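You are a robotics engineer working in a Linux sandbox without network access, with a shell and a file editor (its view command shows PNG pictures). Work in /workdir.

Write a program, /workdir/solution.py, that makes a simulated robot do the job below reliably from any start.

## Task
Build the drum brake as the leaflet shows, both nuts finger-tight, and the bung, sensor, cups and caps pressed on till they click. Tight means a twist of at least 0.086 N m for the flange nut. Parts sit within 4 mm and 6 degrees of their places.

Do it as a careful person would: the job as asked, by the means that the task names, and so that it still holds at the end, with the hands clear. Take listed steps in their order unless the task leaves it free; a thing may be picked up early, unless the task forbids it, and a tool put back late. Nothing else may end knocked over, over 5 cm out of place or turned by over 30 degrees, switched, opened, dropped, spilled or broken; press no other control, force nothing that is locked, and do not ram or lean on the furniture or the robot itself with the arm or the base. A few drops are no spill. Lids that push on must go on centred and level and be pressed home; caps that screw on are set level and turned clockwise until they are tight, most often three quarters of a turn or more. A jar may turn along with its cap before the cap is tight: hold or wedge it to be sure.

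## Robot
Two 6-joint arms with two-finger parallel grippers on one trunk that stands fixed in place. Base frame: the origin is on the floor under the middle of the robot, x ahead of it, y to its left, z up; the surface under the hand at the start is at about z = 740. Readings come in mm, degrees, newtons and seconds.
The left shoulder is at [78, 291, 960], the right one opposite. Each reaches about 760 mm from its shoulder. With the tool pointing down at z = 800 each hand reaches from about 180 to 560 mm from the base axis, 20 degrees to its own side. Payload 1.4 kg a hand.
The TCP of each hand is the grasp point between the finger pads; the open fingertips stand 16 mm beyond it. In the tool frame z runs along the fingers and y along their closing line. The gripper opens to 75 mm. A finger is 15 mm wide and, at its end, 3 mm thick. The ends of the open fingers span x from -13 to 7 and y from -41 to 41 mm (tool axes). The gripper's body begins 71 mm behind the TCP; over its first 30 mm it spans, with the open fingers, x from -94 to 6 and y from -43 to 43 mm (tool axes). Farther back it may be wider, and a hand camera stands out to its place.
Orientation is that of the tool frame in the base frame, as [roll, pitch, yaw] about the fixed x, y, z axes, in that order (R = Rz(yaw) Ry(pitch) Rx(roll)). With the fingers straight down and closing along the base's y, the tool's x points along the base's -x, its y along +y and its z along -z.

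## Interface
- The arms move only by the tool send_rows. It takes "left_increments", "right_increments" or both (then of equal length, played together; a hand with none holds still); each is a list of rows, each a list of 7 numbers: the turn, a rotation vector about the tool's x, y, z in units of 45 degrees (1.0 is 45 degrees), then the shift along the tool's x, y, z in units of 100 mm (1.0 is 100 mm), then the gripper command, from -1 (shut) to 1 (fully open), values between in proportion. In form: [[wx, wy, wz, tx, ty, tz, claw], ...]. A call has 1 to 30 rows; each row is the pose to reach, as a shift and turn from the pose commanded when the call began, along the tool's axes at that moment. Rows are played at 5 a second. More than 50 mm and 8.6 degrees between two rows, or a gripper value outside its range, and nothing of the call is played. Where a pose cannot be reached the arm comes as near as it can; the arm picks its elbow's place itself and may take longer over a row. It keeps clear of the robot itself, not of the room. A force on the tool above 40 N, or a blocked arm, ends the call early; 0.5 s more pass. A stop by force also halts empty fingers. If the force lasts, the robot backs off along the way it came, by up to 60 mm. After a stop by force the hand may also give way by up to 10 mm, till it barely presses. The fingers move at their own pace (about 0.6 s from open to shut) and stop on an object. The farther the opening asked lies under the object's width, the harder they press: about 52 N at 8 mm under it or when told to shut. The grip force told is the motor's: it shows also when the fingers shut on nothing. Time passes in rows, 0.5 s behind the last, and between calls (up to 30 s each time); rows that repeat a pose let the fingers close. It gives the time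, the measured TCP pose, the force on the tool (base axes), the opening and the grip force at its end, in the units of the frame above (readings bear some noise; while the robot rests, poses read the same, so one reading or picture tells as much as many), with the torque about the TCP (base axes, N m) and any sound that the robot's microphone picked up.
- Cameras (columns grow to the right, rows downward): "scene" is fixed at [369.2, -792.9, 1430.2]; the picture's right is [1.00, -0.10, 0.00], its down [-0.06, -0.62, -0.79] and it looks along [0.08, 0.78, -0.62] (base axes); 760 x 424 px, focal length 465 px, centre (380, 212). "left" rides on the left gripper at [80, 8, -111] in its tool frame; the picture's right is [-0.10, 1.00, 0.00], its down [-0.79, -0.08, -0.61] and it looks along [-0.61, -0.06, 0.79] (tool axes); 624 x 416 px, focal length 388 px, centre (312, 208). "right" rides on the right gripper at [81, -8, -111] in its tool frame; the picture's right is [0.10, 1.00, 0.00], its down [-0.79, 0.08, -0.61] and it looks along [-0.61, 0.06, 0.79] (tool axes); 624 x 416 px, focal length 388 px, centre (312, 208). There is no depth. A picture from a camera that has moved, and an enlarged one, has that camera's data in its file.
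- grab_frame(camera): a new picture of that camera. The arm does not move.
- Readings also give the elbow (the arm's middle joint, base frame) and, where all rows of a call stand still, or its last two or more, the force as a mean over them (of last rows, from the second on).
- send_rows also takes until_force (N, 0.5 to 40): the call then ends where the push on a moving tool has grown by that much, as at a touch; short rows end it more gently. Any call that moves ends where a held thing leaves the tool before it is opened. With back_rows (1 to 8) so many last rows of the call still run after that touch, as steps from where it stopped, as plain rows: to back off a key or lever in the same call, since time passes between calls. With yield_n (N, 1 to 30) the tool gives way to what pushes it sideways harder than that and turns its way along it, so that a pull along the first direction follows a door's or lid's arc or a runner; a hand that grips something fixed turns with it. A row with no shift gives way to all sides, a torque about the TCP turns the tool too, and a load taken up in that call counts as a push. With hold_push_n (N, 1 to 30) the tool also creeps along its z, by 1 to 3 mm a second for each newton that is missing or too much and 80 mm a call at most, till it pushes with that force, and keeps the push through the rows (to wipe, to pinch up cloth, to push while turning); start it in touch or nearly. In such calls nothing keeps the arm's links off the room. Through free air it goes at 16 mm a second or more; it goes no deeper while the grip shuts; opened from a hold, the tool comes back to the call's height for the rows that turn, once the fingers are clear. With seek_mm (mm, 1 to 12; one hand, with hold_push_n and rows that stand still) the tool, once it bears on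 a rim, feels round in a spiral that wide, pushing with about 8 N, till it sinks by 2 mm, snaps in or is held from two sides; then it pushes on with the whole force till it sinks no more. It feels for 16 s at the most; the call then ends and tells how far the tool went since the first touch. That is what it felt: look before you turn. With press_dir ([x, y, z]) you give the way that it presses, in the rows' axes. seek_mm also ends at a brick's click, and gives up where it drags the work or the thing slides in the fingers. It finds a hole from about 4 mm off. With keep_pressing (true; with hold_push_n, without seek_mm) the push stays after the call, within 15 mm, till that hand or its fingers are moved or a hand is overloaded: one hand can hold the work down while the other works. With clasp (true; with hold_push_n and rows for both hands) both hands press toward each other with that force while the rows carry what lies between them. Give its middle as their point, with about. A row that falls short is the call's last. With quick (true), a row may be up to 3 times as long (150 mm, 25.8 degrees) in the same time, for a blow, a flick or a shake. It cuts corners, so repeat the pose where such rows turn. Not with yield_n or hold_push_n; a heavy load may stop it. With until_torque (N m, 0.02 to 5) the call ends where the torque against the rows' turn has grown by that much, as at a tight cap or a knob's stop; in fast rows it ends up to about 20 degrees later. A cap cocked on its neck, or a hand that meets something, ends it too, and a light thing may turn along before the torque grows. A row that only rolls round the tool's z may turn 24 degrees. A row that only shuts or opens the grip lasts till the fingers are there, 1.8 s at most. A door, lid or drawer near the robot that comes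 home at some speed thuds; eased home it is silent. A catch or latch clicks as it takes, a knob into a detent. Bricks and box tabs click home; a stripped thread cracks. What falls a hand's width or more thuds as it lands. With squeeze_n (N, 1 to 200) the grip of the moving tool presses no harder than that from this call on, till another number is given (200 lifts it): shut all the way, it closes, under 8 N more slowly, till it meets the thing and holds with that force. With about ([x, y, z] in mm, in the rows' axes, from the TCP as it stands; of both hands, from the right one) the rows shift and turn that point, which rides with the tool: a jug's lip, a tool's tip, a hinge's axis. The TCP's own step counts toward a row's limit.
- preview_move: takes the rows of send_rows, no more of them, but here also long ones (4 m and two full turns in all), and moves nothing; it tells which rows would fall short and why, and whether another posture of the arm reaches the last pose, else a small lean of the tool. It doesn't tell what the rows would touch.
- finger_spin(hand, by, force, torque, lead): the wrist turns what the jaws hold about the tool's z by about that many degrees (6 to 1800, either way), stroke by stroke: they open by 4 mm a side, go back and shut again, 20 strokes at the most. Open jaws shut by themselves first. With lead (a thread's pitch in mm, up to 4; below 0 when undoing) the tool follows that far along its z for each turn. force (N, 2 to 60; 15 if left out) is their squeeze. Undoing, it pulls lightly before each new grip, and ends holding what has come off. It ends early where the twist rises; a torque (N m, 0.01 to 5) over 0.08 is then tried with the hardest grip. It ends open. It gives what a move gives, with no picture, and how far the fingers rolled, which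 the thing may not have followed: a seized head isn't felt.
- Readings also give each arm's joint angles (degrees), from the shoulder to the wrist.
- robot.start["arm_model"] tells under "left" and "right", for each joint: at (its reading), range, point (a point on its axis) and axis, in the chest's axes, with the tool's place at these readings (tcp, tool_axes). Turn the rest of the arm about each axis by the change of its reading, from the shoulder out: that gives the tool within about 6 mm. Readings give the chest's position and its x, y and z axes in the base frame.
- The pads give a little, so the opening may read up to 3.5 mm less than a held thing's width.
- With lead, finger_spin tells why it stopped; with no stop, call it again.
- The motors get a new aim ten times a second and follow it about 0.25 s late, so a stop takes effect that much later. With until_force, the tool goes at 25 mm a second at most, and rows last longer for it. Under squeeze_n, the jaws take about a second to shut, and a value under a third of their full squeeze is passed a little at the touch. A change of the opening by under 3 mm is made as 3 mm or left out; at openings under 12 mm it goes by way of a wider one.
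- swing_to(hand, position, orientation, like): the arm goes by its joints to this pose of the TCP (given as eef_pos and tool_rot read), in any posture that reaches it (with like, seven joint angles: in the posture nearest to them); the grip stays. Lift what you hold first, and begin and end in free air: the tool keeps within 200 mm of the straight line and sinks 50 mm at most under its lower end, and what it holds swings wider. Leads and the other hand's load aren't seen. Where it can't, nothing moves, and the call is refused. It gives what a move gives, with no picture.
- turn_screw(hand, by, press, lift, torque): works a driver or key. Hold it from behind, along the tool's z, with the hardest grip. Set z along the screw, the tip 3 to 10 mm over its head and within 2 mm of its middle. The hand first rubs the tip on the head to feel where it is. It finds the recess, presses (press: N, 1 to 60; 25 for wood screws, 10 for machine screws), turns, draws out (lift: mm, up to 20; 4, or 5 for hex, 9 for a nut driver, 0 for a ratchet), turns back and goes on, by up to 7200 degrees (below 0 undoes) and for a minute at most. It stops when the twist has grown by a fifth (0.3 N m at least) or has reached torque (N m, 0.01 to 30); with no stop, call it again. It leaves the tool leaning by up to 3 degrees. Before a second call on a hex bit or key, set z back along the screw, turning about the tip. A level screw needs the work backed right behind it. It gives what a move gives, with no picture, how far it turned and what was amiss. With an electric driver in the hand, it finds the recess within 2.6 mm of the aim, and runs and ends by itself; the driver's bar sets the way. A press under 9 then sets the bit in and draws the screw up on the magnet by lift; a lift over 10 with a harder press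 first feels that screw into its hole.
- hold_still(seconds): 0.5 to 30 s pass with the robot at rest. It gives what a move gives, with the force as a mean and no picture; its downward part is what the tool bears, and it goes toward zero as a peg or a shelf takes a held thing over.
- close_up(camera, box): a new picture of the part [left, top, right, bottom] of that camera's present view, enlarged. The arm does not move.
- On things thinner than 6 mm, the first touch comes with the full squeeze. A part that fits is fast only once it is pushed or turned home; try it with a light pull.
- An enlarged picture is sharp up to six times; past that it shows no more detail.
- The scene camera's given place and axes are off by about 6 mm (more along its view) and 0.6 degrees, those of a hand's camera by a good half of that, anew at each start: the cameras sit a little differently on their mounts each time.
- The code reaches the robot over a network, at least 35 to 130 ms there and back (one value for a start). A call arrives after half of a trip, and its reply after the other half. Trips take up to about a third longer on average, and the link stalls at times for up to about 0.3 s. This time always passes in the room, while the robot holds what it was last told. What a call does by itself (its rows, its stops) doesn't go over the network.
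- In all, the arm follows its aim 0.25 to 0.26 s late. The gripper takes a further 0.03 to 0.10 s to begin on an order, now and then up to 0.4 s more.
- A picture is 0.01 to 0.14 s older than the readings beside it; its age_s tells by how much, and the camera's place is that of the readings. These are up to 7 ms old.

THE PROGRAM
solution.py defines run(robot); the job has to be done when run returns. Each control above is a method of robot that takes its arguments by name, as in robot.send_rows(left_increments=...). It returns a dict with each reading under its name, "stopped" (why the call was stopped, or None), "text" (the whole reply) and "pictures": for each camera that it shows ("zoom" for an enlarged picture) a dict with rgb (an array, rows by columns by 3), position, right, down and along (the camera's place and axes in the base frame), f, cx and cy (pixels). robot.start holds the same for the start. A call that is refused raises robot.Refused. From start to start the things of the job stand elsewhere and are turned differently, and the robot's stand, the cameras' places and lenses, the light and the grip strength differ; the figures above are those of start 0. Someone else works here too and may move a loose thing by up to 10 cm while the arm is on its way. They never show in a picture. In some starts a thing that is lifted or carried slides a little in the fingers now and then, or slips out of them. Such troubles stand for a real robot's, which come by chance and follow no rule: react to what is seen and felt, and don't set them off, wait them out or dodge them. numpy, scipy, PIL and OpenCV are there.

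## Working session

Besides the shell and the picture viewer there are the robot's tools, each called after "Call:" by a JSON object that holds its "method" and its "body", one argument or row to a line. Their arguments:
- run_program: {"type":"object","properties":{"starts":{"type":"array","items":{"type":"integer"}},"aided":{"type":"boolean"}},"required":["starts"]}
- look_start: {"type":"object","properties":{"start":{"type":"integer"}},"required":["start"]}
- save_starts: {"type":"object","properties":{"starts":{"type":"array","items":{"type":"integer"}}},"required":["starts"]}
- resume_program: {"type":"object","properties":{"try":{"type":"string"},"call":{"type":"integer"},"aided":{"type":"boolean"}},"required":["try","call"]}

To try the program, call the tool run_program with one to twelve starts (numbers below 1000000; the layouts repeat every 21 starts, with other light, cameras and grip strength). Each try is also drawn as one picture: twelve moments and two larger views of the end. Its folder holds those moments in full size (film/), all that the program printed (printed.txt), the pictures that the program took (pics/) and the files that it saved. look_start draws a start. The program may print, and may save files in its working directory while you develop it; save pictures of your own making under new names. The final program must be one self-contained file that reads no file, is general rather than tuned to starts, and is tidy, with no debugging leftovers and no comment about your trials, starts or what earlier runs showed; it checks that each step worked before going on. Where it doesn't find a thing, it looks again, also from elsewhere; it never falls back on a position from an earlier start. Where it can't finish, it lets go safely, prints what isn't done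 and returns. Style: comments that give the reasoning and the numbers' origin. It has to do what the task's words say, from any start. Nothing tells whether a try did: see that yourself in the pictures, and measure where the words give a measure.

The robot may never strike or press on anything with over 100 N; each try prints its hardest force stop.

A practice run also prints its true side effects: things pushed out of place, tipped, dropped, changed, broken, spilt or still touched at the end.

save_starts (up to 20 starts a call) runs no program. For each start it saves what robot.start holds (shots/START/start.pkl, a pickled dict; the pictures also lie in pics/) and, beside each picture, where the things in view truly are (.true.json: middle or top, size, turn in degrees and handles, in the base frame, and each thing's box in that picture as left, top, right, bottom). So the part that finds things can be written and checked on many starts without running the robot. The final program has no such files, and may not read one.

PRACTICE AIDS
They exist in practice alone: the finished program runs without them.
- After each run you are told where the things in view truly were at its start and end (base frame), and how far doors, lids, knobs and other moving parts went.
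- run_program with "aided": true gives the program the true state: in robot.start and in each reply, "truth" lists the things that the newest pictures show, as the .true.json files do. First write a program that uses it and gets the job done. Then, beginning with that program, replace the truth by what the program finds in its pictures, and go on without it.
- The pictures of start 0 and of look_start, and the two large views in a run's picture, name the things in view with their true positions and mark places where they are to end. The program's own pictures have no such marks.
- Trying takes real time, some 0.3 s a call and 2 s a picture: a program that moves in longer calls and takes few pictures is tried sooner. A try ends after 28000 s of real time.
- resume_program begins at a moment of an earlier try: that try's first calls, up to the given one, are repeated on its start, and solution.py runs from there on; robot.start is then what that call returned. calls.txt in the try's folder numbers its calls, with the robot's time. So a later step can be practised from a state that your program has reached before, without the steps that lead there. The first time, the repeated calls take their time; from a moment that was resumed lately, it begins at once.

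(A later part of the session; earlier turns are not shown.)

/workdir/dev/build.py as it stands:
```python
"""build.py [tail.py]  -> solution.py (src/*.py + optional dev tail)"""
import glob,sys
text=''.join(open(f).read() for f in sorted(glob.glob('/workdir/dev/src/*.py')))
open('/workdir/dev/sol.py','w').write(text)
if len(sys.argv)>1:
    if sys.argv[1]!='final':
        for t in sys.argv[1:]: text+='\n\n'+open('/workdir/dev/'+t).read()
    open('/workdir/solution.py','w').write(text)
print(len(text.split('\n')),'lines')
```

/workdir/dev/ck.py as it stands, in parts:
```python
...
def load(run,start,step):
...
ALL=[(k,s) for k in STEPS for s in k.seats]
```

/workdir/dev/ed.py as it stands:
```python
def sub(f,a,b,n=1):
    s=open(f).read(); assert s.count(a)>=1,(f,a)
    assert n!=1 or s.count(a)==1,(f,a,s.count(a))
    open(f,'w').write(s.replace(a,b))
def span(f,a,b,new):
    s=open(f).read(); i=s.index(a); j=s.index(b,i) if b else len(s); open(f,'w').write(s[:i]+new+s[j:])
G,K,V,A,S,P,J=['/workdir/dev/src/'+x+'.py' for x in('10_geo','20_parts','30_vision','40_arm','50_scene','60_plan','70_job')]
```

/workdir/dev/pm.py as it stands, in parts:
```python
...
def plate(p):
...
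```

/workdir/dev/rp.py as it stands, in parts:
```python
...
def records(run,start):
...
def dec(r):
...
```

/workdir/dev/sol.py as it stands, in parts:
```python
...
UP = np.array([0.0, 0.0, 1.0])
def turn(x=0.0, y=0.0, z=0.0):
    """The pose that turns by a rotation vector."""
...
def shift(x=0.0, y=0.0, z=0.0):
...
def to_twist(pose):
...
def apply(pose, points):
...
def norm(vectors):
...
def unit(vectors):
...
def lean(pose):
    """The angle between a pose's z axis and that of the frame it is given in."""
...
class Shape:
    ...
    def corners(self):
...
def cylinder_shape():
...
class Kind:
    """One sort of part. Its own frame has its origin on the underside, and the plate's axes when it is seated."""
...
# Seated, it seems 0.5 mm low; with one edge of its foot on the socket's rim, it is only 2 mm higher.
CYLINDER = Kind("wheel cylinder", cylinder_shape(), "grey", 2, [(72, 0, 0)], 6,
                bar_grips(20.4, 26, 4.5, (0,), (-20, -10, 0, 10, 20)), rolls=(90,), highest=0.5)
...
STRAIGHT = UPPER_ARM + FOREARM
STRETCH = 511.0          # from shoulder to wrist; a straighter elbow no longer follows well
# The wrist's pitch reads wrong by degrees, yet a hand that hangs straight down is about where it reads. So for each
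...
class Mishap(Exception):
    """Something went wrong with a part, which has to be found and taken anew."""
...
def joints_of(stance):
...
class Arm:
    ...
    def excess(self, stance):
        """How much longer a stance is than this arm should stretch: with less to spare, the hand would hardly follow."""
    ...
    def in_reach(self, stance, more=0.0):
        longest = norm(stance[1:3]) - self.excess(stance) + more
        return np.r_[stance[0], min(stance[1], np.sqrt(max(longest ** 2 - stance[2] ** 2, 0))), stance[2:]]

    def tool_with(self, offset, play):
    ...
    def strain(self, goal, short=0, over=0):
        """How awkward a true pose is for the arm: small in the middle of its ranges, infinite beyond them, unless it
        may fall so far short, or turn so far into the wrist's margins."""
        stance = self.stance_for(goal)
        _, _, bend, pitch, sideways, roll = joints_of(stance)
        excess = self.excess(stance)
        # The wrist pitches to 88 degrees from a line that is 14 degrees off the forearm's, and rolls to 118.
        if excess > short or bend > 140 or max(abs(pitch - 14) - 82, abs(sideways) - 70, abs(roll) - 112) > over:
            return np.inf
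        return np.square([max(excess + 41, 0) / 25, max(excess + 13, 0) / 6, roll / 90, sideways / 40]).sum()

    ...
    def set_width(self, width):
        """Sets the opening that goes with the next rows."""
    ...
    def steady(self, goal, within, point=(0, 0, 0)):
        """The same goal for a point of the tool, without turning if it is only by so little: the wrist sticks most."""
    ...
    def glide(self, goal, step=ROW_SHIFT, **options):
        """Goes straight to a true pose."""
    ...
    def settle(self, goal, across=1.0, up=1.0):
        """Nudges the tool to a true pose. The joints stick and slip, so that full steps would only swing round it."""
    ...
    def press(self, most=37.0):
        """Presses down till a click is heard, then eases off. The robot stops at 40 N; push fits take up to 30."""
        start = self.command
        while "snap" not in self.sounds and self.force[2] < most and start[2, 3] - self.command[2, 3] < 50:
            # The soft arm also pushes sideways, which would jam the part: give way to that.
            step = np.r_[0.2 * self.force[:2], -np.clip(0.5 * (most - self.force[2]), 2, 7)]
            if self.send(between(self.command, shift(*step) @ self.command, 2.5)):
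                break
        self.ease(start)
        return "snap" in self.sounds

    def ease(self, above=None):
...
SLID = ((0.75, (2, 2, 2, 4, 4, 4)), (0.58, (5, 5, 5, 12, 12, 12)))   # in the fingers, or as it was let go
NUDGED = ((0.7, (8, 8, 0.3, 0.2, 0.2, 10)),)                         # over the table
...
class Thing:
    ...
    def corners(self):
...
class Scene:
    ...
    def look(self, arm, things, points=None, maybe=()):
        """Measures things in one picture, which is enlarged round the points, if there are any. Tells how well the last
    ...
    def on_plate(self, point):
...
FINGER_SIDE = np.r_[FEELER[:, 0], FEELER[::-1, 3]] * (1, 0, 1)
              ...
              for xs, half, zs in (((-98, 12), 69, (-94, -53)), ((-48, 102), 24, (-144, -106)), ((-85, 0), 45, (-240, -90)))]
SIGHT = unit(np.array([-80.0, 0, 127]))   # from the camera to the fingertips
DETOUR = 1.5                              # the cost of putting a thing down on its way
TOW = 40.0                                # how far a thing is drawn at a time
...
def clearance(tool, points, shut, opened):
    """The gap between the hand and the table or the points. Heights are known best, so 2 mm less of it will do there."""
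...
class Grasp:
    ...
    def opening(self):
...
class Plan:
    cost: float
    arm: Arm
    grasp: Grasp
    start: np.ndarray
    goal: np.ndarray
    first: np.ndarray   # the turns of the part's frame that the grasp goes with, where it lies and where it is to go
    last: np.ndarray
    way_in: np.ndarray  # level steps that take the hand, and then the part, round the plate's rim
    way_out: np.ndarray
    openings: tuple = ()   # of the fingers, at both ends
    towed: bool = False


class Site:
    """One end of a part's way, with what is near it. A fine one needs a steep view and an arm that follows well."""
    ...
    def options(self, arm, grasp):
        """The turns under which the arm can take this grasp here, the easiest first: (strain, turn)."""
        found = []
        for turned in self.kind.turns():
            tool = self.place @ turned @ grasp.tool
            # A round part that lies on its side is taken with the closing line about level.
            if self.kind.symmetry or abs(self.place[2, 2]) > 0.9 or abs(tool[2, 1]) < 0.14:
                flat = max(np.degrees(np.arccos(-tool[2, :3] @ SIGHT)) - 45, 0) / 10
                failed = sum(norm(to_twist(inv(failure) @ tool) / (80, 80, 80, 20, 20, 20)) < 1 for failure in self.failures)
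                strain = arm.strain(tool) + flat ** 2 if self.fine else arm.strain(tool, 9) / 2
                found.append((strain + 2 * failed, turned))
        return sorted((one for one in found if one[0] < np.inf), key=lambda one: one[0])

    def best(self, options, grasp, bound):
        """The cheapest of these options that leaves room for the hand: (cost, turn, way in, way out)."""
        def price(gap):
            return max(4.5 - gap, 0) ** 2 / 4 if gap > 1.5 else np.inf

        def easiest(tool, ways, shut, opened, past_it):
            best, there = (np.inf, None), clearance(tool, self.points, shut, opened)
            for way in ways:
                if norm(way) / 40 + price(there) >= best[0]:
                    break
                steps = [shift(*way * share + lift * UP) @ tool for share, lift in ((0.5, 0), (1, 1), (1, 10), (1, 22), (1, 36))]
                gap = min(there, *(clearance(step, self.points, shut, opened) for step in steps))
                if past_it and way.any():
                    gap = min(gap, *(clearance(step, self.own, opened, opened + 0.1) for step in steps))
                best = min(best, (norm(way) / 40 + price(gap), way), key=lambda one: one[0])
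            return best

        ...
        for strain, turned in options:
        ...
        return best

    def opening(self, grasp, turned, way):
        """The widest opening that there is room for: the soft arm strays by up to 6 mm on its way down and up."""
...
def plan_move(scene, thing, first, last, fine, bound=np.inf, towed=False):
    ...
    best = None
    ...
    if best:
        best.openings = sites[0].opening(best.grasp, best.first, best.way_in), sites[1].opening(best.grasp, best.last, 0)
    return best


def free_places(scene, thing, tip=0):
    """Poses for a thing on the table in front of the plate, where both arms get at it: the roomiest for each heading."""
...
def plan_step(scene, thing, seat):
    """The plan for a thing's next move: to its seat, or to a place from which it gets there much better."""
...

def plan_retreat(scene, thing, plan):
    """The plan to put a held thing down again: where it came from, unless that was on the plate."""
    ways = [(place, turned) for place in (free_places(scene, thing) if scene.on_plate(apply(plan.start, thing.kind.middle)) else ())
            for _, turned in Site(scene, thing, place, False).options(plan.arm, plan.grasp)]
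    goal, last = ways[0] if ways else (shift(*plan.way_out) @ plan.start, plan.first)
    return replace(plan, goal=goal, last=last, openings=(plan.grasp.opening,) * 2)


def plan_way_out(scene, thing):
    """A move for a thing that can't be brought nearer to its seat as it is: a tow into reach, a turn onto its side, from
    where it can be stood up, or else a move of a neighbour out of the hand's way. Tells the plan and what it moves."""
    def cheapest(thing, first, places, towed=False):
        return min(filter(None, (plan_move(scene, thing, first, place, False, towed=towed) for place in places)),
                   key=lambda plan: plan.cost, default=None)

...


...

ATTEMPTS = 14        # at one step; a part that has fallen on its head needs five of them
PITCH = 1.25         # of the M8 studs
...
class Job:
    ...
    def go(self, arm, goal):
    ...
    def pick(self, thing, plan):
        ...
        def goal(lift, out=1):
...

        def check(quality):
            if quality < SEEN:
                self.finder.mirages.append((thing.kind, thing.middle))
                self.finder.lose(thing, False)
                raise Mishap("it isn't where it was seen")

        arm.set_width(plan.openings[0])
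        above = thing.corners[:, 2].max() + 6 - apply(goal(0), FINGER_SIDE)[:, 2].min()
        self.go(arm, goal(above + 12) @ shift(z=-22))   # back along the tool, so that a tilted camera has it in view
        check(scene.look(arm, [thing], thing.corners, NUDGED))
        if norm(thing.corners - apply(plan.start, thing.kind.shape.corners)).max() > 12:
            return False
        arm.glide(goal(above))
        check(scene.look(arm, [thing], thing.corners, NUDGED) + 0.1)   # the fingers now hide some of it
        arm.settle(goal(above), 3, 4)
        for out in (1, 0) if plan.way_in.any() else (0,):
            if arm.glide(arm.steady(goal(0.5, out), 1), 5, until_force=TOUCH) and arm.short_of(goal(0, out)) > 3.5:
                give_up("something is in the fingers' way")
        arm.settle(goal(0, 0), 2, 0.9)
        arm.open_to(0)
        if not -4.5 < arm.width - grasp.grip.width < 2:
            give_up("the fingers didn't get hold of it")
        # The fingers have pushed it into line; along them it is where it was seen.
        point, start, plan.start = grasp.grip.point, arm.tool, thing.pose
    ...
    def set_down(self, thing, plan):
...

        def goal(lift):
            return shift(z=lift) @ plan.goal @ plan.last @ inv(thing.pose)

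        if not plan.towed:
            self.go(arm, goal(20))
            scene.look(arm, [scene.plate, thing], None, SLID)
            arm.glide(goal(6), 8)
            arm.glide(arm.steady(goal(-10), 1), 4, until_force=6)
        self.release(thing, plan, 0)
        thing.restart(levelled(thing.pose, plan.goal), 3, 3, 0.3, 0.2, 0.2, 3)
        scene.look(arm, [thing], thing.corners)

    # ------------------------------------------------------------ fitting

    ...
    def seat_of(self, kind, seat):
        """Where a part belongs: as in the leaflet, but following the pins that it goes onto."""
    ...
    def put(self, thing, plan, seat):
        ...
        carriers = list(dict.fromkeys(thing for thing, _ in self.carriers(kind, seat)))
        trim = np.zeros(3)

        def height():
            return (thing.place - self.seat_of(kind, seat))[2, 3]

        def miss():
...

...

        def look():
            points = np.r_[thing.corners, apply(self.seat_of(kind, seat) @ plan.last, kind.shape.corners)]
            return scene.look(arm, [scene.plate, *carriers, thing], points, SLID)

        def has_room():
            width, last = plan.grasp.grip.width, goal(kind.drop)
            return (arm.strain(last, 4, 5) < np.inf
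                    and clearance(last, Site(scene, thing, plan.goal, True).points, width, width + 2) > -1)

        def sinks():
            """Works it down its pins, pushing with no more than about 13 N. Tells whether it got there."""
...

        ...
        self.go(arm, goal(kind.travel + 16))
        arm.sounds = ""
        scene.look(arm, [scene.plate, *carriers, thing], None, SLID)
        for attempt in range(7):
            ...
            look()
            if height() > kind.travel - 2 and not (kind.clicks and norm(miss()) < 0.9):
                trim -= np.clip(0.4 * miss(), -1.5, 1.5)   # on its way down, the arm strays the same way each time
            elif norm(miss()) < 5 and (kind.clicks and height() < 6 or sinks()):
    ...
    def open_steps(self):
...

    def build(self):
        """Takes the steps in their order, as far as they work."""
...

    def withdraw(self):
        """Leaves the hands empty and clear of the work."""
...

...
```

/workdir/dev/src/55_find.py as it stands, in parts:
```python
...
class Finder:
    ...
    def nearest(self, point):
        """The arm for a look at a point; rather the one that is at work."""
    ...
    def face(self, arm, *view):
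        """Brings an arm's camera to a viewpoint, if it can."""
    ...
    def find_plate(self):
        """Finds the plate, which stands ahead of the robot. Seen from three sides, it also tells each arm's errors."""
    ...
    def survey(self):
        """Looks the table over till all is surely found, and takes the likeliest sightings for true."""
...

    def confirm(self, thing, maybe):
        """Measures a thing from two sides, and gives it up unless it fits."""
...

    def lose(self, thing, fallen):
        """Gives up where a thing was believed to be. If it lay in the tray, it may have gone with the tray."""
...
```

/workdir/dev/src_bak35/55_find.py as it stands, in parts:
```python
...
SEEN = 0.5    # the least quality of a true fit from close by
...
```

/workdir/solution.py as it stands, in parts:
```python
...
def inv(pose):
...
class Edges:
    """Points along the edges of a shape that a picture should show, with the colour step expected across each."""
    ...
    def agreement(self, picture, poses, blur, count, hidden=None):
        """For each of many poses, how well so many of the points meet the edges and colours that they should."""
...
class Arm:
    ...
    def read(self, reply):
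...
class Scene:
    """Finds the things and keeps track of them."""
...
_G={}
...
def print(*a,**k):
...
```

```bash
cd /workdir/dev; python3 lg.py 44 40 18 18 -v | tail -32; cat z1.py; cat ov.py; cat rp.py
```

```text
 see pivot cap q0.62
 OFF [0.1 -4.0 9.2 -1.4 -0.0 0.5]
961 wriggle l by [-0.1 4.0 -7.0] miss [0.5 -0.7 3.9] 0.3 f[1.6 -1.2 6.8] w12.8
 see backing pl q0.00
 see leading sh q0.75 moved [-0.1 1.1 -1.5 0.2 0.1 0.0]
 see pivot cap q0.65
 OFF [0.5 -1.9 8.0 -1.6 -0.5 0.4]
963 glide l by [-0.5 1.9 13.3] miss [-1.4 1.6 -8.3] 0.7 f[3.4 -2.1 -0.2] w12.8
964 glide l by [1.6 -1.7 -1.6] miss [0.2 0.7 4.7] 0.3 f[-3.9 1.9 -0.1] w12.8
 see backing pl q0.72
 see leading sh q0.74
 see pivot cap q0.74
 OFF [0.3 0.3 15.6 -1.6 -0.1 -0.4]
966 wriggle l by [-0.5 0.4 -13.3] miss [1.4 -0.0 -0.1] 0.3 f[1.3 -1.1 0.5] w12.8
 see backing pl q0.00
 see leading sh q0.76
 see pivot cap q0.50
 OFF [0.9 0.4 2.0 -1.4 -0.2 -0.3]
968 send l [581.5 95.6 810.1] r51 tw-0.03 f[2.4 -1.7 9.5] w12.8 TEXT heard: snap
969 send l [581.5 95.6 810.9] r51 tw-0.00 f[0.9 -1.0 0.1] w12.8
 see backing pl q0.00
 see leading sh q0.77
 see pivot cap q0.61 moved [4.8 3.3 3.1 -6.9 24.4 -0.5]
 OFF [4.5 2.6 6.1 -18.8 18.0 2.9]
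971 send l [580.4 95.1 812.1] r51 tw-0.03 f[-2.5 1.0 -0.1] w21.8
972 glide l by [0.0 0.0 45.0] miss [0.1 0.6 -1.0] 0.3 f[-1.5 1.6 -0.1] w21.8
 see backing pl q0.76
 see leading sh q0.74
 see pivot cap q0.68 moved [-1.2 -0.9 -2.3 18.4 -18.5 7.2]
 OFF [2.7 1.3 -1.5 -0.1 -0.1 0.2]
===== True [array([3.3, 0.9, -1.5, -0.1, -0.1, 6.2])]
#### ckpt call 973 step 19 t 1731.5 cpu 258 rss 285
import sys,glob,cv2,numpy as np,u
from rp import records,dec
run,start=int(sys.argv[1]),int(sys.argv[2]); R=records(run,start); d=glob.glob('/workdir/runs/%03d_start%d'%(run,start))[0]
ims=[]
for a in sys.argv[3:]:
    n,x,y,h=map(int,a.split(','))
    o=cv2.imread(d+'/o_%04d.jpg'%n)[...,::-1]
    raw=next(iter(dec(R[n][2])['pictures'].values()))['rgb']
    raw=(255*(raw/255.)**.55).astype(np.uint8)
    for im in (raw,o): ims.append(cv2.resize(im[y-h:y+h,x-h:x+h],(400,400),interpolation=cv2.INTER_CUBIC))
cv2.imwrite('../v/a.png',np.vstack([np.hstack(ims[0::2]),np.hstack(ims[1::2])])[...,::-1])
import sys,glob,cv2,u
d=glob.glob('/workdir/runs/%03d_start%s'%(int(sys.argv[1]),sys.argv[2]))[0]
ims=[cv2.imread(d+'/o_%04d.jpg'%int(n))[...,::-1] for n in sys.argv[3:]]
u.mont(ims,'a',2 if len(ims)<=4 else 3,1 if len(ims)<=4 else .75,sys.argv[3:])
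"""replay helpers"""
from sol import *
import pickle,glob,u,time
np.set_printoptions(suppress=True,precision=2,linewidth=200)
def records(run,start):
    out=[]
    with open(glob.glob('/workdir/runs/%03d_start%d/rec.pkl'%(run,start))[0],'rb') as f:
        while True:
            try: out.append(pickle.load(f))
            except Exception: break
    return out
def dec(r):
    r=dict(r)
    if r.get('pictures'): r['pictures']={k:dict(p,rgb=cv2.imdecode(np.frombuffer(p['rgb'],np.uint8),1)) for k,p in r['pictures'].items()}
    return r
def draw(pic,shape,pose,others=None,img=None,col=(255,0,255),scale=1,gamma=.7,most=400):
    if img is None:
        img=(255*(pic.rgb/255.)**gamma).astype(np.uint8)
        if scale!=1: img=cv2.resize(img,None,fx=scale,fy=scale,interpolation=cv2.INTER_CUBIC)
    e=Edges(pic,shape,pose,others,most)
    for x,y in np.round((e.pixels+.5)*scale-.5).astype(int): img[y,x]=col
    return img
K={k.name:k for k in STEPS+[TRAY,PLATE]}
def measures(run,start,kind=None):
    R=records(run,start)
    for m in pickle.load(open('/tmp/meas_%d_%d.pkl'%(run,start),'rb')):
        if kind and m['kind']!=kind: continue
        m['pic']=Picture(next(iter(dec(R[m['i']][2])['pictures'].values())),m['white'])
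        m['hand']=hand_shape(round(m['width'],1)).at(inv(m['mount']))
        m['around']=m['hand']+sum(K[n].shape.plain().at(p) for n,p in m['others'] if norm(p[:3,3]-m['pose'][:3,3])<170) if m['others'] and any(norm(p[:3,3]-m['pose'][:3,3])<170 for n,p in m['others']) else m['hand']
        yield m
```

```bash
cd /workdir/dev; ls ../runs/044_start40/o_09[67]*; python3 ov.py 44 40 965 967 970 973
```

```text
../runs/044_start40/o_0960.jpg
../runs/044_start40/o_0962.jpg
../runs/044_start40/o_0965.jpg
../runs/044_start40/o_0967.jpg
../runs/044_start40/o_0970.jpg
../runs/044_start40/o_0973.jpg
../runs/044_start40/o_0976.jpg
../runs/044_start40/o_0978.jpg
```

View /workdir/v/a.png

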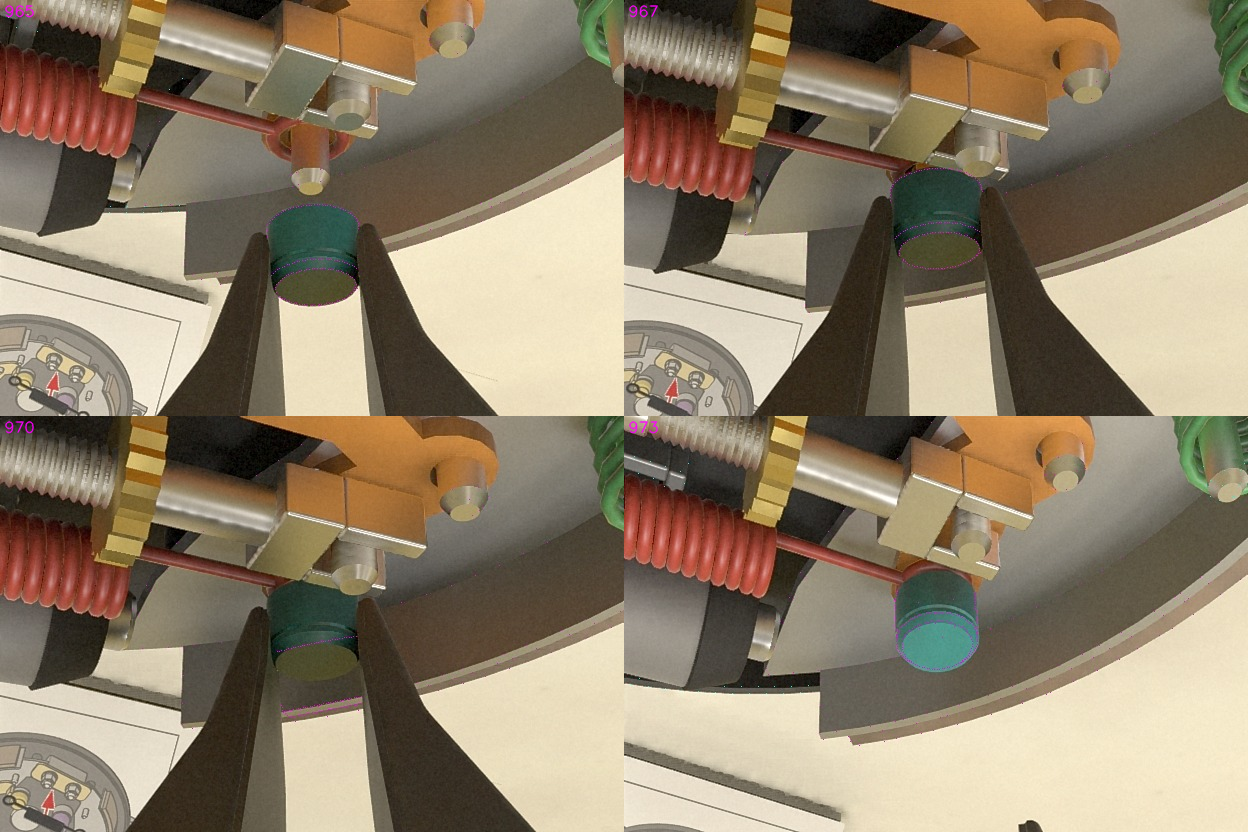

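```bash
cd /workdir/dev; nproc; free -g | head -2; cat > mv1.py <<'EOF'
"""mv1.py RUN START: replays a run's own solution and records each wider fit"""
import sys,os,glob,pickle,types,tempfile,numpy as np
from rp import records,dec
run,start=int(sys.argv[1]),int(sys.argv[2]); R=records(run,start); d=glob.glob('/workdir/runs/%03d_start%d'%(run,start))[0]
os.chdir(tempfile.mkdtemp())
class Done(BaseException): pass
class Rb:
    start=dec(R[0][2]); i=0
    class Refused(Exception): pass
    def __getattr__(s,name):
        def call(**k):
            s.i+=1
            if s.i>=len(R): raise Done
            assert R[s.i][0]==name,(s.i,name,R[s.i][0]); return dec(R[s.i][2])
        return call
m=types.ModuleType('solution'); sys.modules['solution']=m
exec(compile(open(d+'/solution.py').read(),'s','exec'),m.__dict__)
out=[]; rb=Rb(); f=m.Scene.measure; fs=m.fit_shape; cur=[]
def fit(pic,shape,pose,cov,others=None,ground='table'):
    r=fs(pic,shape,pose,cov,others,ground)
    if r is not None and cur:
        e=m.Edges(pic,shape,r.pose,others,200,ground)
        cur[-1].append(dict(prior=pose,cov=cov,pose=r.pose,q=r.quality,len=r.length,ag=e.agreement(pic,r.pose[None],1.0,200)[0] if len(e)>11 else 0,info=r.information))
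    return r
m.fit_shape=fit
def g(s,arm,pic,thing,*a,**k):
    cur.append([]); others=[(t.kind.name,m.inv(arm.camera)@t.place) for t in s.things if t is not thing]
    q=f(s,arm,pic,thing,*a,**k); fits=cur.pop()
    out.append(dict(n=m._G['robot'].n,i=rb.i,kind=thing.kind.name,fits=fits,pose=m.inv(arm.camera)@thing.place,camera=arm.camera,white=arm.white,mount=arm.mount,width=arm.width,q=q,held=bool(thing.holder),side=arm.side,others=others,focal=pic.focal,step=m._G.get('step')))
    return q
m.Scene.measure=g
try: m.run(rb)
except Done: pass
pickle.dump(out,open('/tmp/meas_%d_%d.pkl'%(run,start),'wb')); print(len(out),'measures')
EOF
python3 build.py >/dev/null; (for s in 21 33 35 38 39 40 44 45 48 49; do echo $s; done | OMP_NUM_THREADS=1 OPENBLAS_NUM_THREADS=1 xargs -P 4 -I{} python3 mv1.py 44 {} > /tmp/mv1.log 2>&1 &) ; sleep 2; echo started
```

```text
2
               total        used        free      shared  buff/cache   available
Mem:               3           0           3           0           0           3
started
```

```bash
cd /workdir/dev; grep -h "snap" ../runs/04[14]_start*/log.txt | awk '{print $2}' | sort | uniq -c; grep -n "joint 4" ../runs/04[14]_start*/log.txt | cut -c1-330 | head -8; for s in 21 33 35 38 39 40 44 45 48 49; do awk -v s=$s '/^===== [0-9]/{st=$2} / glide /{ if (prev ~ /OFF/ && tr) {print s, st, $0}; tr=0 } / travel /{tr=1} {prev=$0}' ../runs/044_start$s/log.txt; done | sed 's/  */ /g' | awk '$2==7||$2==9||$2==11||$2==18||$2==19' | cut -c1-110 | head -24
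```

```text
     84 send
../runs/044_start48/log.txt:1155:828  travel r by [ 106.7  122.7 -126.7] miss [ -9.7 -11.2  33.3] 4.4 f[ 2.6  0.9 -0.9] w40.7 STOP out of reach TEXT right hand out of reach, approached as far as the arm can: row 1 (row 1: joint 4 at its end (1 is at the shoulder); short by 24.0 mm and 0.0 degrees)
../runs/044_start48/log.txt:1158:830  travel r by [ 11.0   1.4 -33.3] miss [-13.0  -2.0  32.8] 29.0 f[ 2.9  0.0 -1.5] w40.7 STOP out of reach TEXT right hand out of reach, approached as far as the arm can: row 1 (row 1: joint 4 at its end (1 is at the shoulder); short by 24.0 mm and 0.0 degrees)
21 7 411 glide l by [ -0.7 -3.7 -12.3] miss [ 0.4 -0.1 -0.1] 0.2 f[-0.5 0.4 0.7] w12.0
21 7 425 glide l by [ -1.5 0.3 -20.0] miss [-0.7 1.6 0.9] 0.2 f[-1.3 0.7 1.6] w23.0 {'until_force': 9.0}
21 9 792 glide r by [ -3.0 1.5 -18.0] miss [ 0.9 -0.4 -1.1] 0.4 f[ 0.2 -0.2 0.4] w15.5
21 9 809 glide l by [ 0.9 3.0 -18.7] miss [ 0.2 0.7 -1.0] 0.2 f[-4.5 1.3 0.0] w15.5
21 11 866 glide r by [ -2.3 -0.2 -12.8] miss [-2.0 -0.4 -0.4] 0.3 f[-1.5 -2.2 0.1] w20.9
21 11 885 glide l by [ -0.7 1.1 -12.1] miss [ 0.6 -0.8 1.1] 0.3 f[-3.3 0.8 0.7] w20.9
21 18 1136 glide l by [ -1.0 -1.6 -11.5] miss [-2.6 -0.8 -4.2] 0.7 f[ 3.3 -0.1 -1.4] w12.7
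21 19 1165 glide l by [ 8.9 -4.8 -11.0] miss [-1.9 2.5 -2.8] 1.0 f[-5.1 3.7 -0.5] w12.7
33 7 286 glide l by [ -1.2 1.2 -14.3] miss [-0.2 3.7 -3.8] 0.9 f[ 1.3 0.0 -0.7] w11.9
33 7 300 glide l by [ 0.0 -2.5 -19.7] miss [0.6 1.3 0.9] 0.4 f[-3.3 2.9 0.8] w23.1 {'until_force': 9.0}
33 9 671 glide r by [ -3.8 -0.1 -15.8] miss [-0.3 -0.9 -0.3] 0.3 f[-0.4 -0.5 0.5] w15.4
33 9 688 glide l by [ -0.3 1.7 -15.3] miss [-0.1 0.0 -0.4] 0.2 f[-3.7 2.0 0.0] w15.4
33 11 737 glide r by [ -0.7 -0.2 -12.8] miss [-1.4 -1.4 -0.2] 0.1 f[-0.7 -1.2 0.2] w21.0
33 11 755 glide l by [ 0.8 2.7 -16.4] miss [-1.5 0.3 -0.7] 0.6 f[-3.2 0.4 -1.2] w20.6
33 18 1189 glide l by [ -2.9 1.7 -14.1] miss [-0.9 0.7 -2.9] 0.8 f[ 2.4 -2.1 -0.5] w12.9
33 19 1212 glide l by [ -3.8 -0.0 -13.3] miss [-0.3 1.3 -4.0] 0.7 f[ 3.6 -2.3 0.4] w12.9
38 7 293 glide l by [ 0.9 -2.4 -10.8] miss [-0.6 -1.8 -0.8] 1.3 f[ 2.0 -0.9 -0.4] w12.0
38 7 306 glide l by [ -1.2 -1.7 -18.5] miss [-1.7 0.3 0.6] 0.5 f[ 0.7 -1.3 0.4] w23.0 {'until_force': 9.0}
38 9 664 glide r by [ 2.7 -2.7 -14.0] miss [ 0.4 1.3 -0.4] 0.4 f[-0.9 -1.0 0.8] w15.5
38 9 682 glide l by [ 1.9 -1.3 -18.6] miss [ 0.1 -0.2 -1.5] 0.8 f[ 1.1 -0.3 -0.3] w15.5
38 11 728 glide r by [ 0.1 1.4 -16.7] miss [ 0.8 -0.3 -2.0] 0.4 f[-1.9 -2.1 0.2] w20.8
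38 11 746 glide l by [ 1.2 -1.0 -14.7] miss [-1.5 -0.7 3.6] 0.5 f[ 0.4 -0.3 1.3] w20.9
38 18 1084 glide l by [ -1.3 0.5 -13.6] miss [-1.4 0.8 -3.0] 1.1 f[ 3.2 -0.7 -0.2] w12.7
38 19 1113 glide l by [ -4.4 -3.5 -13.5] miss [-0.2 -2.2 -1.3] 0.6 f[-1.9 1.3 0.3] w12.7
```

```bash
cd /workdir/dev; sed -n 1140,1175p ../runs/044_start48/log.txt | sed 's/  */ /g' | cut -c1-210; cat /tmp/mv1.log
```

```text
820 send l [532.1 122.9 817.9] r-51 tw0.00 f[-1.3 0.6 18.6] w20.7 TEXT heard: snap
821 send l [532.8 122.9 820.7] r-51 tw-0.11 f[-2.8 0.8 1.3] w20.7
 see backing pl q0.77
 see spring cup q0.76
 OFF [ 0.2 -1.2 -0.6 -0.3 0.3 -0.3]
823 send l [532.2 122.7 820.2] r-51 tw-0.01 f[1.1 0.4 0.4] w32.9
824 glide l by [ 0.0 0.0 45.0] miss [ 0.1 -0.0 -4.2] 0.2 f[ 1.5 0.2 -1.3] w32.9
 see backing pl q0.73
 see spring cup q0.73
 OFF [-0.1 -0.6 -0.1 -0.3 0.2 -0.3]
===== True [array([-0.1, -0.6, -0.1, -0.3, 0.2, -0.3])]
#### ckpt call 825 step 12 t 1451.9 cpu 178 rss 284
===== 12 spring cup
plan spring cup [ 384.9 -257.0 740.0] -0 0 right cost 3.4 lean 28 w21 in 0 out 0 (array([-27.0, -7.7, 14.6]), array([ 8.7, 26.7, -108.9])) (41.2, 41.2) 
826 travel l by [-242.2 252.4 69.3] miss [ 0.4 -3.1 -1.3] 0.7 f[0.8 0.9 0.5] w32.9
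828 travel r by [ 106.7 122.7 -126.7] miss [ -9.7 -11.2 33.3] 4.4 f[ 2.6 0.9 -0.9] w40.7 STOP out of reach TEXT right hand out of reach, approached as far as the arm can: row 1 (row 1: joint 4 at its end (1 is 
PRINT 828 spring cup: the hand didn't get there
plan spring cup [ 384.9 -257.0 740.0] -0 0 right cost 3.4 lean 28 w21 in 0 out 0 (array([-27.0, 7.7, -14.7]), array([ 8.7, 26.7, -108.9])) (41.2, 41.2) 
830 travel r by [ 11.0 1.4 -33.3] miss [-13.0 -2.0 32.8] 29.0 f[ 2.9 0.0 -1.5] w40.7 STOP out of reach TEXT right hand out of reach, approached as far as the arm can: row 1 (row 1: joint 4 at its end (1 is at t
PRINT 830 spring cup: the hand didn't get there
plan spring cup [ 384.9 -257.0 740.0] -0 0 right cost 3.5 lean 28 w21 in 0 out 0 (array([-22.4, 17.3, -35.8]), array([ 8.7, 26.7, -108.9])) (41.2, 41.2) 
831 travel r by [ 9.6 -3.8 -32.8] miss [-1.9 1.4 1.9] 0.2 f[-1.5 0.4 0.6] w40.7
 see spring cup q0.85 moved [-3.6 -1.7 0.5 -0.0 0.2 0.9]
833 glide r by [ -8.7 4.3 -32.8] miss [ 0.8 -1.0 1.5] 0.4 f[-0.3 0.1 1.2] w40.7
 see spring cup q0.83
835 glide r by [ -0.6 0.9 -13.8] miss [ 0.2 -0.1 -0.4] 0.1 f[ 0.3 -0.1 0.8] w40.7 {'until_force': 9.0}
836 send r [ 382.6 -260.3 759.2] r-38 tw-0.02 f[ 1.6 -0.1 -0.4] w21.1
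837 glide r by [ 0.0 0.0 40.0] miss [ 0.4 -0.2 -3.0] 0.3 f[ 1.1 -1.0 -0.9] w21.1 {'until_force': 20.0}
 see spring cup q0.82
839 travel r by [151.4 222.4 47.8] miss [-98.7 -33.5 3.3] 0.7 f[ 0.7 -0.7 0.3] w21.1
 see backing pl q0.74 moved [-1.2 -2.5 -3.2 -0.3 0.3 0.1]
 see spring cup q0.73
 OFF [-97.8 -31.3 30.1 0.1 -0.8 0.1]
841 glide r by [ 96.6 30.8 -17.3] miss [ 0.6 0.5 -1.9] 0.6 f[ 2.6 0.6 -1.2] w21.1
 see backing pl q0.76 moved [-0.1 4.3 2.4 0.2 -0.3 -0.2]
 see spring cup q0.82
```

```bash
cd /workdir/dev; python3 - <<'EOF'
from ed import *
F='/workdir/dev/src/55_find.py'
# cylinder
sub(K,'''CYLINDER = Kind("wheel cylinder", cylinder_shape(), "grey", 2, [(72, 0, 0)], 6,''','''CYLINDER = Kind("wheel cylinder", cylinder_shape(), "grey", 2, [(72, 0, 0)], 4.5,''')
# wrist pitch
sub(A,'''        longest = norm(stance[1:3]) - self.excess(stance) + more
        return np.r_[stance[0], min(stance[1], np.sqrt(max(longest ** 2 - stance[2] ** 2, 0))), stance[2:]]
''','''        """A stance that is drawn in as far as the arm's length calls for, and tilted as far as the wrist's pitch does."""
        longest = norm(stance[1:3]) - self.excess(stance) + more
        stance = np.r_[stance[0], min(stance[1], np.sqrt(max(longest ** 2 - stance[2] ** 2, 0))), stance[2:]]
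        return stance + (0, 0, 0, max(joints_of(stance)[3] - PITCH_MIDDLE - 87, 0), 0, 0)
''')
sub(A,'''        # The wrist pitches to 88 degrees from a line that is 14 degrees off the forearm's, and rolls to 118.
        if excess > short or bend > 140 or max(abs(pitch - 14) - 82,''','''        if excess > short or bend > 140 or max(abs(pitch - PITCH_MIDDLE) - 82,''')
sub(A,'''STRETCH = 511.0 ''','''PITCH_MIDDLE = 14.0      # the wrist pitches by 88 degrees to either side of this, and rolls by 118
STRETCH = 511.0 ''')
# put
span(J,'''        def goal(lift):
            """Down among the pins''','''        def look():
            points = np.r_[thing.corners''','''        def goal(lift):
            """Down among the pins, the hand isn't swung about for a small part's lean. Nor is it ever swung out of the
            arm's reach: a part that has turned in the fingers then goes on leaning by a few degrees."""
            down = kind.size < 20 and height() < kind.travel - 2 and norm(miss()) < 10
            slid = np.clip(to_twist(plan.grasp.tool @ thing.pose)[3:5], -8, 8)
            for share in (0, 0.5, 1):
                tool = arm.steady(self.seat_of(kind, seat) @ plan.last @ turn(*share * slid) @ inv(thing.pose),
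                                  90 if down else np.degrees(0.4 / kind.size), thing.pose[:3, 3])
                if arm.strain(shift(z=kind.drop) @ tool, 4, 5) < np.inf:
                    return shift(z=lift) @ tool
            raise Mishap("it has turned too far in the fingers")

''')
span(J,'''        def has_room():''','''        def sinks():''','''        def has_room():
            width = plan.grasp.grip.width
            return clearance(goal(kind.drop), Site(scene, thing, plan.goal, True).points, width, width + 2) > -1

''')
sub(J,'''        trim = np.zeros(3)

        def height():
            return (thing.place''','''        # A tilted hand slides a little the way that its fingers point as soon as it pushes, so it aims short of the seat.
        trim = np.clip(-2.5 * (plan.goal @ plan.last @ plan.grasp.tool)[:3, 2], -1.2, 1.2) * (1, 1, 0)

        def height():
            return (thing.place''')
sub(J,'''        arm.sounds = ""
        scene.look(arm, [scene.plate, *carriers, thing], None, SLID)''','''        scene.look(arm, [scene.plate, *carriers, thing], None, SLID)''')
sub(A,'''        start = self.command
        while "snap" not in self.sounds and self.force[2] < most''','''        start, snaps = self.command, self.sounds.count("snap")
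        while self.sounds.count("snap") == snaps and self.force[2] < most''')
sub(A,'''        return "snap" in self.sounds
''','''        return self.sounds.count("snap") > snaps
''')
EOF
grep -n "sounds" src/*.py
```

```text
src/40_arm.py:120:        self.command, self.claw, self.sounds = self.reading, 1.0, ""
src/40_arm.py:143:        self.sounds += str(reply.get("heard") or "")
src/40_arm.py:286:        start, snaps = self.command, self.sounds.count("snap")
src/40_arm.py:287:        while self.sounds.count("snap") == snaps and self.force[2] < most and start[2, 3] - self.command[2, 3] < 50:
src/40_arm.py:293:        return self.sounds.count("snap") > snaps
```

```bash
cd /workdir/dev; python3 - <<'EOF'
from ed import *
F='/workdir/dev/src/55_find.py'
sub(A,'''        self.command, self.claw, self.sounds = self.reading, 1.0, ""
''','''        self.command, self.claw = self.reading, 1.0
        self.clicked = self.popped = False    # a push fit was heard to go home, or to come off
''')
sub(A,'''        self.sounds += str(reply.get("heard") or "")
''','''        heard = str(reply.get("heard"))
        self.clicked, self.popped = "snap" in heard or self.clicked and "pop" not in heard, self.popped or "pop" in heard
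''')
sub(A,'''        start, snaps = self.command, self.sounds.count("snap")
        while self.sounds.count("snap") == snaps and self.force[2] < most''','''        start = self.command
        while not self.clicked and self.force[2] < most''')
sub(A,'''        return self.sounds.count("snap") > snaps
''','''        return self.clicked
''')
sub(J,'''        scene.look(arm, [scene.plate, *carriers, thing], None, SLID)''','''        arm.clicked = False
        scene.look(arm, [scene.plate, *carriers, thing], None, SLID)''')
sub(J,'''            look()
            if height() > kind.travel - 2 and not (kind.clicks and norm(miss()) < 0.9):''','''            look()
            if arm.clicked:
                break
            if height() > kind.travel - 2 and not (kind.clicks and norm(miss()) < 0.9):''')
# pop
span(F,'''    def confirm(self, thing, maybe):''','''    def lose(''','''    def inspect(self, thing, maybe=()):
        """Measures a thing from two sides. Tells how well it fits."""
        arm = self.nearest(thing.middle)
        return np.mean([self.scene.look(arm, [self.scene.plate, thing], thing.corners, maybe)
                        for sideways in (-15, 15) if self.face(arm, thing.middle, 250, 10, sideways)] or 0)

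    def confirm(self, thing, maybe):
        """Gives a thing up unless it stands a close look."""
        if self.inspect(thing, maybe) > SEEN:
            return True
        self.mirages.append((thing.kind, thing.middle))
        self.scene.things.remove(thing)
        return False

''')
span(J,'''    def build(self):''','''    def withdraw(self):''','''    def recheck(self):
        """After a pop, gives up the part that has been pulled off again: the one that fits its seat worst."""
        if any(arm.popped for arm in self.scene.arms):
            fits = [(self.finder.inspect(thing), thing) for thing in self.scene.things if thing.seat and thing.kind.clicks]
            quality, thing = min(fits, key=lambda one: one[0], default=(1, None))
            if quality < SEEN:
                print(f"{thing.kind.name}: it has come off")
                self.finder.lose(thing, True)
        for arm in self.scene.arms:
            arm.popped = False

    def build(self):
        """Takes the steps in their order, as far as they work."""
        self.finder.find_plate()
        self.finder.survey()
        for _ in range(2 * len(self.open_steps())):   # a step may have to be done again
            for kind, seat in self.open_steps()[:1]:
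                if not self.fit(kind, seat):
                    raise Mishap(f"the {kind.name} couldn't be fitted")
                self.recheck()

''')
# retreat
span(P,'''def plan_retreat(''','''def plan_way_out(''','''def plan_retreat(scene, thing, plan):
    """The plan to put a held thing down again as it now lies in the fingers: if possible where it came from, but never
    on the plate."""
    grasp, back = replace(plan.grasp, tool=inv(thing.pose)), shift(*plan.way_out) @ plan.start
    plan = replace(plan, goal=back, last=plan.first, openings=(grasp.opening,) * 2)
    for place in [back] * (not scene.on_plate(apply(back, thing.kind.middle))) + list(free_places(scene, thing)):
        site = Site(scene, thing, place, False)
        for _, turned in site.options(plan.arm, grasp):
            if clearance(place @ turned @ grasp.tool, site.points, grasp.grip.width, grasp.opening) > 0:
                return replace(plan, goal=place, last=turned)
    return plan


''')
# hidden parts
sub(P,'''SIGHT = unit(np.array([-80.0, 0, 127]))   # from the camera to the fingertips
''','''CAMERA = np.array([80.0, 0, -111])        # as the task gives it
SIGHT = unit(16 * UP - CAMERA)            # from the camera to the fingertips
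''')
sub(P,'''    def best(self, options, grasp, bound):
        """The cheapest of these options that leaves room for the hand: (cost, turn, way in, way out)."""
''','''    def hides(self, tool):
        """Whether something stands between a small part and the camera of a hand that is coming for it."""
        middle = self.own.mean(0)
        way = unit(apply(shift(z=25) @ tool, CAMERA) - middle)
        along = (self.points - middle) @ way
        return self.kind.size < 20 and (norm(self.points - middle - np.outer(along, way))[along > 0] < 2).any()

    def best(self, options, grasp, bound):
        """The cheapest of these options that leaves room for the hand: (cost, turn, way in, way out)."""
''')
sub(P,'''            tool = self.place @ turned @ grasp.tool
            if (strain < best[0] and strain + 2''','''            tool = self.place @ turned @ grasp.tool
            if strain < best[0] and not self.fine:
                strain += 4 * self.hides(tool)
            if (strain < best[0] and strain + 2''')
sub(P,'''    towed: bool = False

''','''    blind: bool = False    # the camera won't see the part till it is lifted
    towed: bool = False

''')
sub(P,'''        best.openings = sites[0].opening(best.grasp, best.first, best.way_in), sites[1].opening(best.grasp, best.last, 0)
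''','''        best.openings = sites[0].opening(best.grasp, best.first, best.way_in), sites[1].opening(best.grasp, best.last, 0)
        best.blind = sites[0].hides(first @ best.first @ best.grasp.tool)
''')
span(J,'''        def check(quality):''','''        arm.settle(goal(above), 3, 4)''','''        def check(quality):
            if quality < SEEN:
                self.finder.mirages.append((thing.kind, thing.middle))
                self.finder.lose(thing, False)
                raise Mishap("it isn't where it was seen")

        def look(lenience):
            if plan.blind:   # the plate then tells where the hand is
                scene.look(arm, [scene.plate])
            else:
                check(scene.look(arm, [thing], thing.corners, NUDGED) + lenience)

        if plan.blind:
            check(self.finder.inspect(thing, NUDGED))
        arm.set_width(plan.openings[0])
        above = thing.corners[:, 2].max() + 6 - apply(goal(0), FINGER_SIDE)[:, 2].min()
        self.go(arm, goal(above + 12) @ shift(z=-22))   # back along the tool, so that a tilted camera has it in view
        look(0)
        if norm(thing.corners - apply(plan.start, thing.kind.shape.corners)).max() > 6:
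            return False
        arm.glide(goal(above))
        look(0.1)   # the fingers now hide some of it
''')
sub(J,'ATTEMPTS = 14 ','ATTEMPTS = 16 ')
EOF
python3 chk.py | grep -v "unused local\|unused def __"; cat build.py; cat /tmp/mv1.log
```

```text
"""build.py [tail.py]  -> solution.py (src/*.py + optional dev tail)"""
import glob,sys
text=''.join(open(f).read() for f in sorted(glob.glob('/workdir/dev/src/*.py')))
open('/workdir/dev/sol.py','w').write(text)
if len(sys.argv)>1:
    if sys.argv[1]!='final':
        for t in sys.argv[1:]: text+='\n\n'+open('/workdir/dev/'+t).read()
    open('/workdir/solution.py','w').write(text)
print(len(text.split('\n')),'lines')
```

```bash
cd /workdir/dev; python3 build.py; cat > h1.py <<'EOF'
from ck import *
import time
for start in map(int,sys.argv[2:]):
    job=load(int(sys.argv[1]),start,0); sc=job.scene; P=sc.plate.pose; line=str(start)
    for k,seat in ALL:
        t0=time.process_time()
        ts=[t for t in sc.things if t.kind is k and not t.seat]
        goal=P@shift(*seat)@shift(z=k.drop)
        if k.size<20:
            plans=[(plan_step(sc,t,goal),t) for t in ts]; p,t=min([x for x in plans if x[0]],key=lambda x:x[0].cost,default=(None,ts[0]))
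            line+=' | %s %s'%(k.name[-4:],'NONE' if not p else '%s%d c%.0f%s%s'%(p.arm.side[0],round(180-lean(p.grasp.tool)),p.cost,' BLIND'*int(p.blind),' relay'*(p.goal is not goal)))
        else: t=ts[0]
        t.pose=P@shift(*seat); t.seat=seat
    print(line,flush=True)
EOF
OMP_NUM_THREADS=1 timeout 500 python3 h1.py 44 40 21 33
```

```text
2165 lines
40 | nsor l16 c0 | bung l20 c1 |  nut l8 c1 |  nut l12 c1 | ring r0 c3 relay | ring r24 c3 |  cup r0 c3 relay |  cup r16 c2 |  cap l28 c6 |  cap l16 c9 relay
21 | nsor l16 c1 | bung l20 c1 |  nut l8 c1 |  nut l40 c3 relay | ring r4 c4 relay | ring r24 c4 |  cup r0 c4 relay |  cup r20 c3 |  cap l28 c6 |  cap r32 c8
33 | nsor l12 c0 | bung l20 c1 |  nut l8 c1 |  nut l40 c3 relay | ring r0 c3 relay | ring r28 c5 |  cup r0 c3 relay |  cup r24 c4 |  cap l28 c5 |  cap l36 c7
```

```bash
cd /workdir/dev; python3 lg.py 44 38 16 16 | cut -c1-150 | head -60; cat /tmp/mv1.log
```

```text
===== 16 red spring
plan red spring [690.9 -295.1 740.0] 169 0 right cost 10.3 lean 40 w64 in 0 out 0 (array([39.3, -8.2, -9.9]), array([23.6, -33.3, -51.4])) (75, 75) RE
 OFF [-221.4 19.5 -23.3 0.6 0.2 -0.2]
893 glide r by [-1.1 -0.8 -13.8] miss [4.4 1.9 11.5] 1.1 f[0.9 0.1 0.6] w62.8 STOP row 3 changed by as much as was asked {'until_force': 6}
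plan red spring [364.0 60.6 740.2] 0 0 left cost 7.8 lean 32 w64 in 0 out 0 (array([24.0, 21.8, 39.6]), array([28.5, 14.9, 25.5])) (75, 75)
 OFF [4.5 -4.3 28.5 -0.2 0.1 -0.4]
 OFF [-1.2 -0.1 10.2 -0.1 0.2 -0.4]
912 wriggle l by [1.1 -0.0 -5.7] miss [-0.3 0.2 1.9] 0.3 f[0.5 0.0 -0.2] w62.8
 OFF [0.3 -0.0 6.8 -0.3 -0.2 -0.1]
915 wriggle l by [-1.1 1.3 -3.9] miss [0.4 0.1 1.2] 0.2 f[-3.6 1.1 0.8] w62.8
 OFF [-0.9 -3.1 0.3 0.0 -3.6 1.8]
917 wriggle l by [2.3 3.3 -2.0] miss [-0.7 -1.1 2.3] 0.7 f[-2.2 -3.1 6.6] w62.8
 OFF [3.0 -3.4 -0.3 1.9 4.9 3.4]
920 wriggle l by [-5.1 4.3 -4.3] miss [1.8 -1.2 2.2] 2.1 f[-0.8 -4.6 4.8] w62.8
 OFF [2.4 -3.0 2.0 -0.9 -1.2 1.3]
 OFF [0.1 1.8 14.7 0.4 -1.0 -0.1]
927 wriggle l by [0.2 -1.7 -10.0] miss [2.4 0.7 4.9] 1.2 f[0.6 -1.4 6.7] w62.8
 OFF [3.5 0.7 10.1 0.3 -1.5 -0.0]
 OFF [-1.5 -0.5 15.8 -0.3 0.1 -0.3]
932 wriggle l by [0.0 0.1 -11.3] miss [2.0 -2.4 1.2] 0.9 f[-4.4 3.2 1.8] w62.8
 OFF [1.0 -3.1 6.6 -0.9 -0.6 0.1]
935 wriggle l by [-1.1 2.7 -7.7] miss [0.1 -2.0 3.4] 0.9 f[-4.0 2.3 11.4] w62.8
 OFF [1.7 -3.2 5.3 -1.4 -0.3 -0.0]
938 wriggle l by [-1.2 1.8 -7.9] miss [1.0 -1.5 6.0] 0.7 f[-5.5 2.2 9.3] w62.8
 OFF [1.4 -2.7 6.1 -0.9 -0.3 0.1]
942 wriggle l by [-0.7 0.9 -9.0] miss [-0.1 -1.1 5.0] 0.2 f[-5.5 1.7 7.0] w62.8
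 OFF [0.9 -1.9 6.3 -0.6 -0.2 0.0]
 OFF [1.5 2.8 17.6 0.7 -0.6 0.1]
949 wriggle l by [-2.7 -2.8 -13.0] miss [2.1 -1.9 1.6] 0.7 f[-2.6 2.0 1.7] w62.8
 OFF [0.8 -3.6 6.5 -0.5 -0.5 -0.1]
952 wriggle l by [-0.5 2.9 -6.3] miss [0.9 -2.6 4.9] 1.1 f[-5.2 2.0 9.8] w62.8
 OFF [1.7 -3.7 5.5 -1.3 -0.1 0.3]
955 wriggle l by [-2.1 2.6 -8.9] miss [0.5 -1.9 2.9] 1.1 f[-3.5 1.5 12.6] w62.8
 OFF [2.1 -3.6 4.9 -1.5 -0.3 0.3]
959 wriggle l by [0.7 1.0 -8.6] miss [-0.3 -1.2 6.8] 0.5 f[-2.7 -0.5 8.8] w62.8
 OFF [0.7 -1.9 6.3 -0.3 -0.1 -0.3]
 OFF [-1.4 5.6 14.7 1.0 0.3 -0.0]
965 wriggle l by [-0.2 -5.5 -10.3] miss [1.9 -1.9 2.8] 0.8 f[-3.4 3.2 1.4] w62.8
 OFF [0.4 -2.3 6.5 -0.4 -0.6 0.1]
968 wriggle l by [-1.2 2.7 -7.0] miss [1.0 -2.7 4.4] 1.0 f[-5.9 3.1 9.4] w62.8
 OFF [2.1 -3.6 5.4 -1.1 -0.5 0.3]
972 wriggle l by [-1.7 2.7 -8.9] miss [0.7 -0.9 5.9] 0.7 f[-0.4 -0.4 8.5] w62.8
 OFF [1.4 -2.1 5.7 -0.8 -0.5 0.2]
975 wriggle l by [-0.8 1.7 -8.4] miss [0.2 -1.4 6.7] 0.4 f[-5.7 1.6 8.8] w62.8
 OFF [1.2 -2.1 6.0 -0.5 -0.2 -0.1]
 OFF [0.8 1.9 18.3 0.8 -0.4 -0.2]
983 wriggle l by [-2.1 -1.9 -13.8] miss [2.5 -1.8 1.0] 1.0 f[-4.3 2.3 2.2] w62.8
 OFF [1.5 -3.1 5.8 -0.7 -0.7 0.2]
986 wriggle l by [-1.2 2.8 -6.7] miss [0.6 -2.4 4.3] 1.3 f[-5.8 3.0 10.1] w62.8
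 OFF [1.6 -3.5 5.1 -1.3 -0.8 -0.0]
989 wriggle l by [-1.4 2.9 -8.5] miss [1.1 -2.4 6.7] 0.9 f[-5.8 2.4 9.1] w62.8
 OFF [1.6 -3.2 5.5 -1.0 -0.4 0.1]
992 wriggle l by [-1.5 2.3 -8.6] miss [0.7 -1.6 6.2] 0.7 f[-5.2 2.9 10.2] w62.8
 OFF [1.5 -2.7 5.7 -0.8 -0.4 0.0]
 OFF [0.1 2.8 17.8 0.7 -0.4 0.2]
999 wriggle l by [-1.4 -2.8 -13.2] miss [3.0 -2.2 1.8] 0.7 f[-2.4 1.9 3.2] w62.8
 OFF [1.6 -3.0 6.0 -0.5 -0.3 0.3]
1002 wriggle l by [-1.0 2.7 -6.7] miss [0.9 -2.9 5.1] 1.2 f[-6.3 3.3 10.7] w62.8
 OFF [1.8 -3.4 5.1 -1.3 -0.4 0.1]
1006 wriggle l by [-1.3 2.0 -7.1] miss [0.1 -1.6 6.5] 0.5 f[-2.8 1.5 7.5] w62.8
```

```bash
cd /workdir/dev; python3 ov.py 44 38 913 916 918 933
```

```text
(no output)
```

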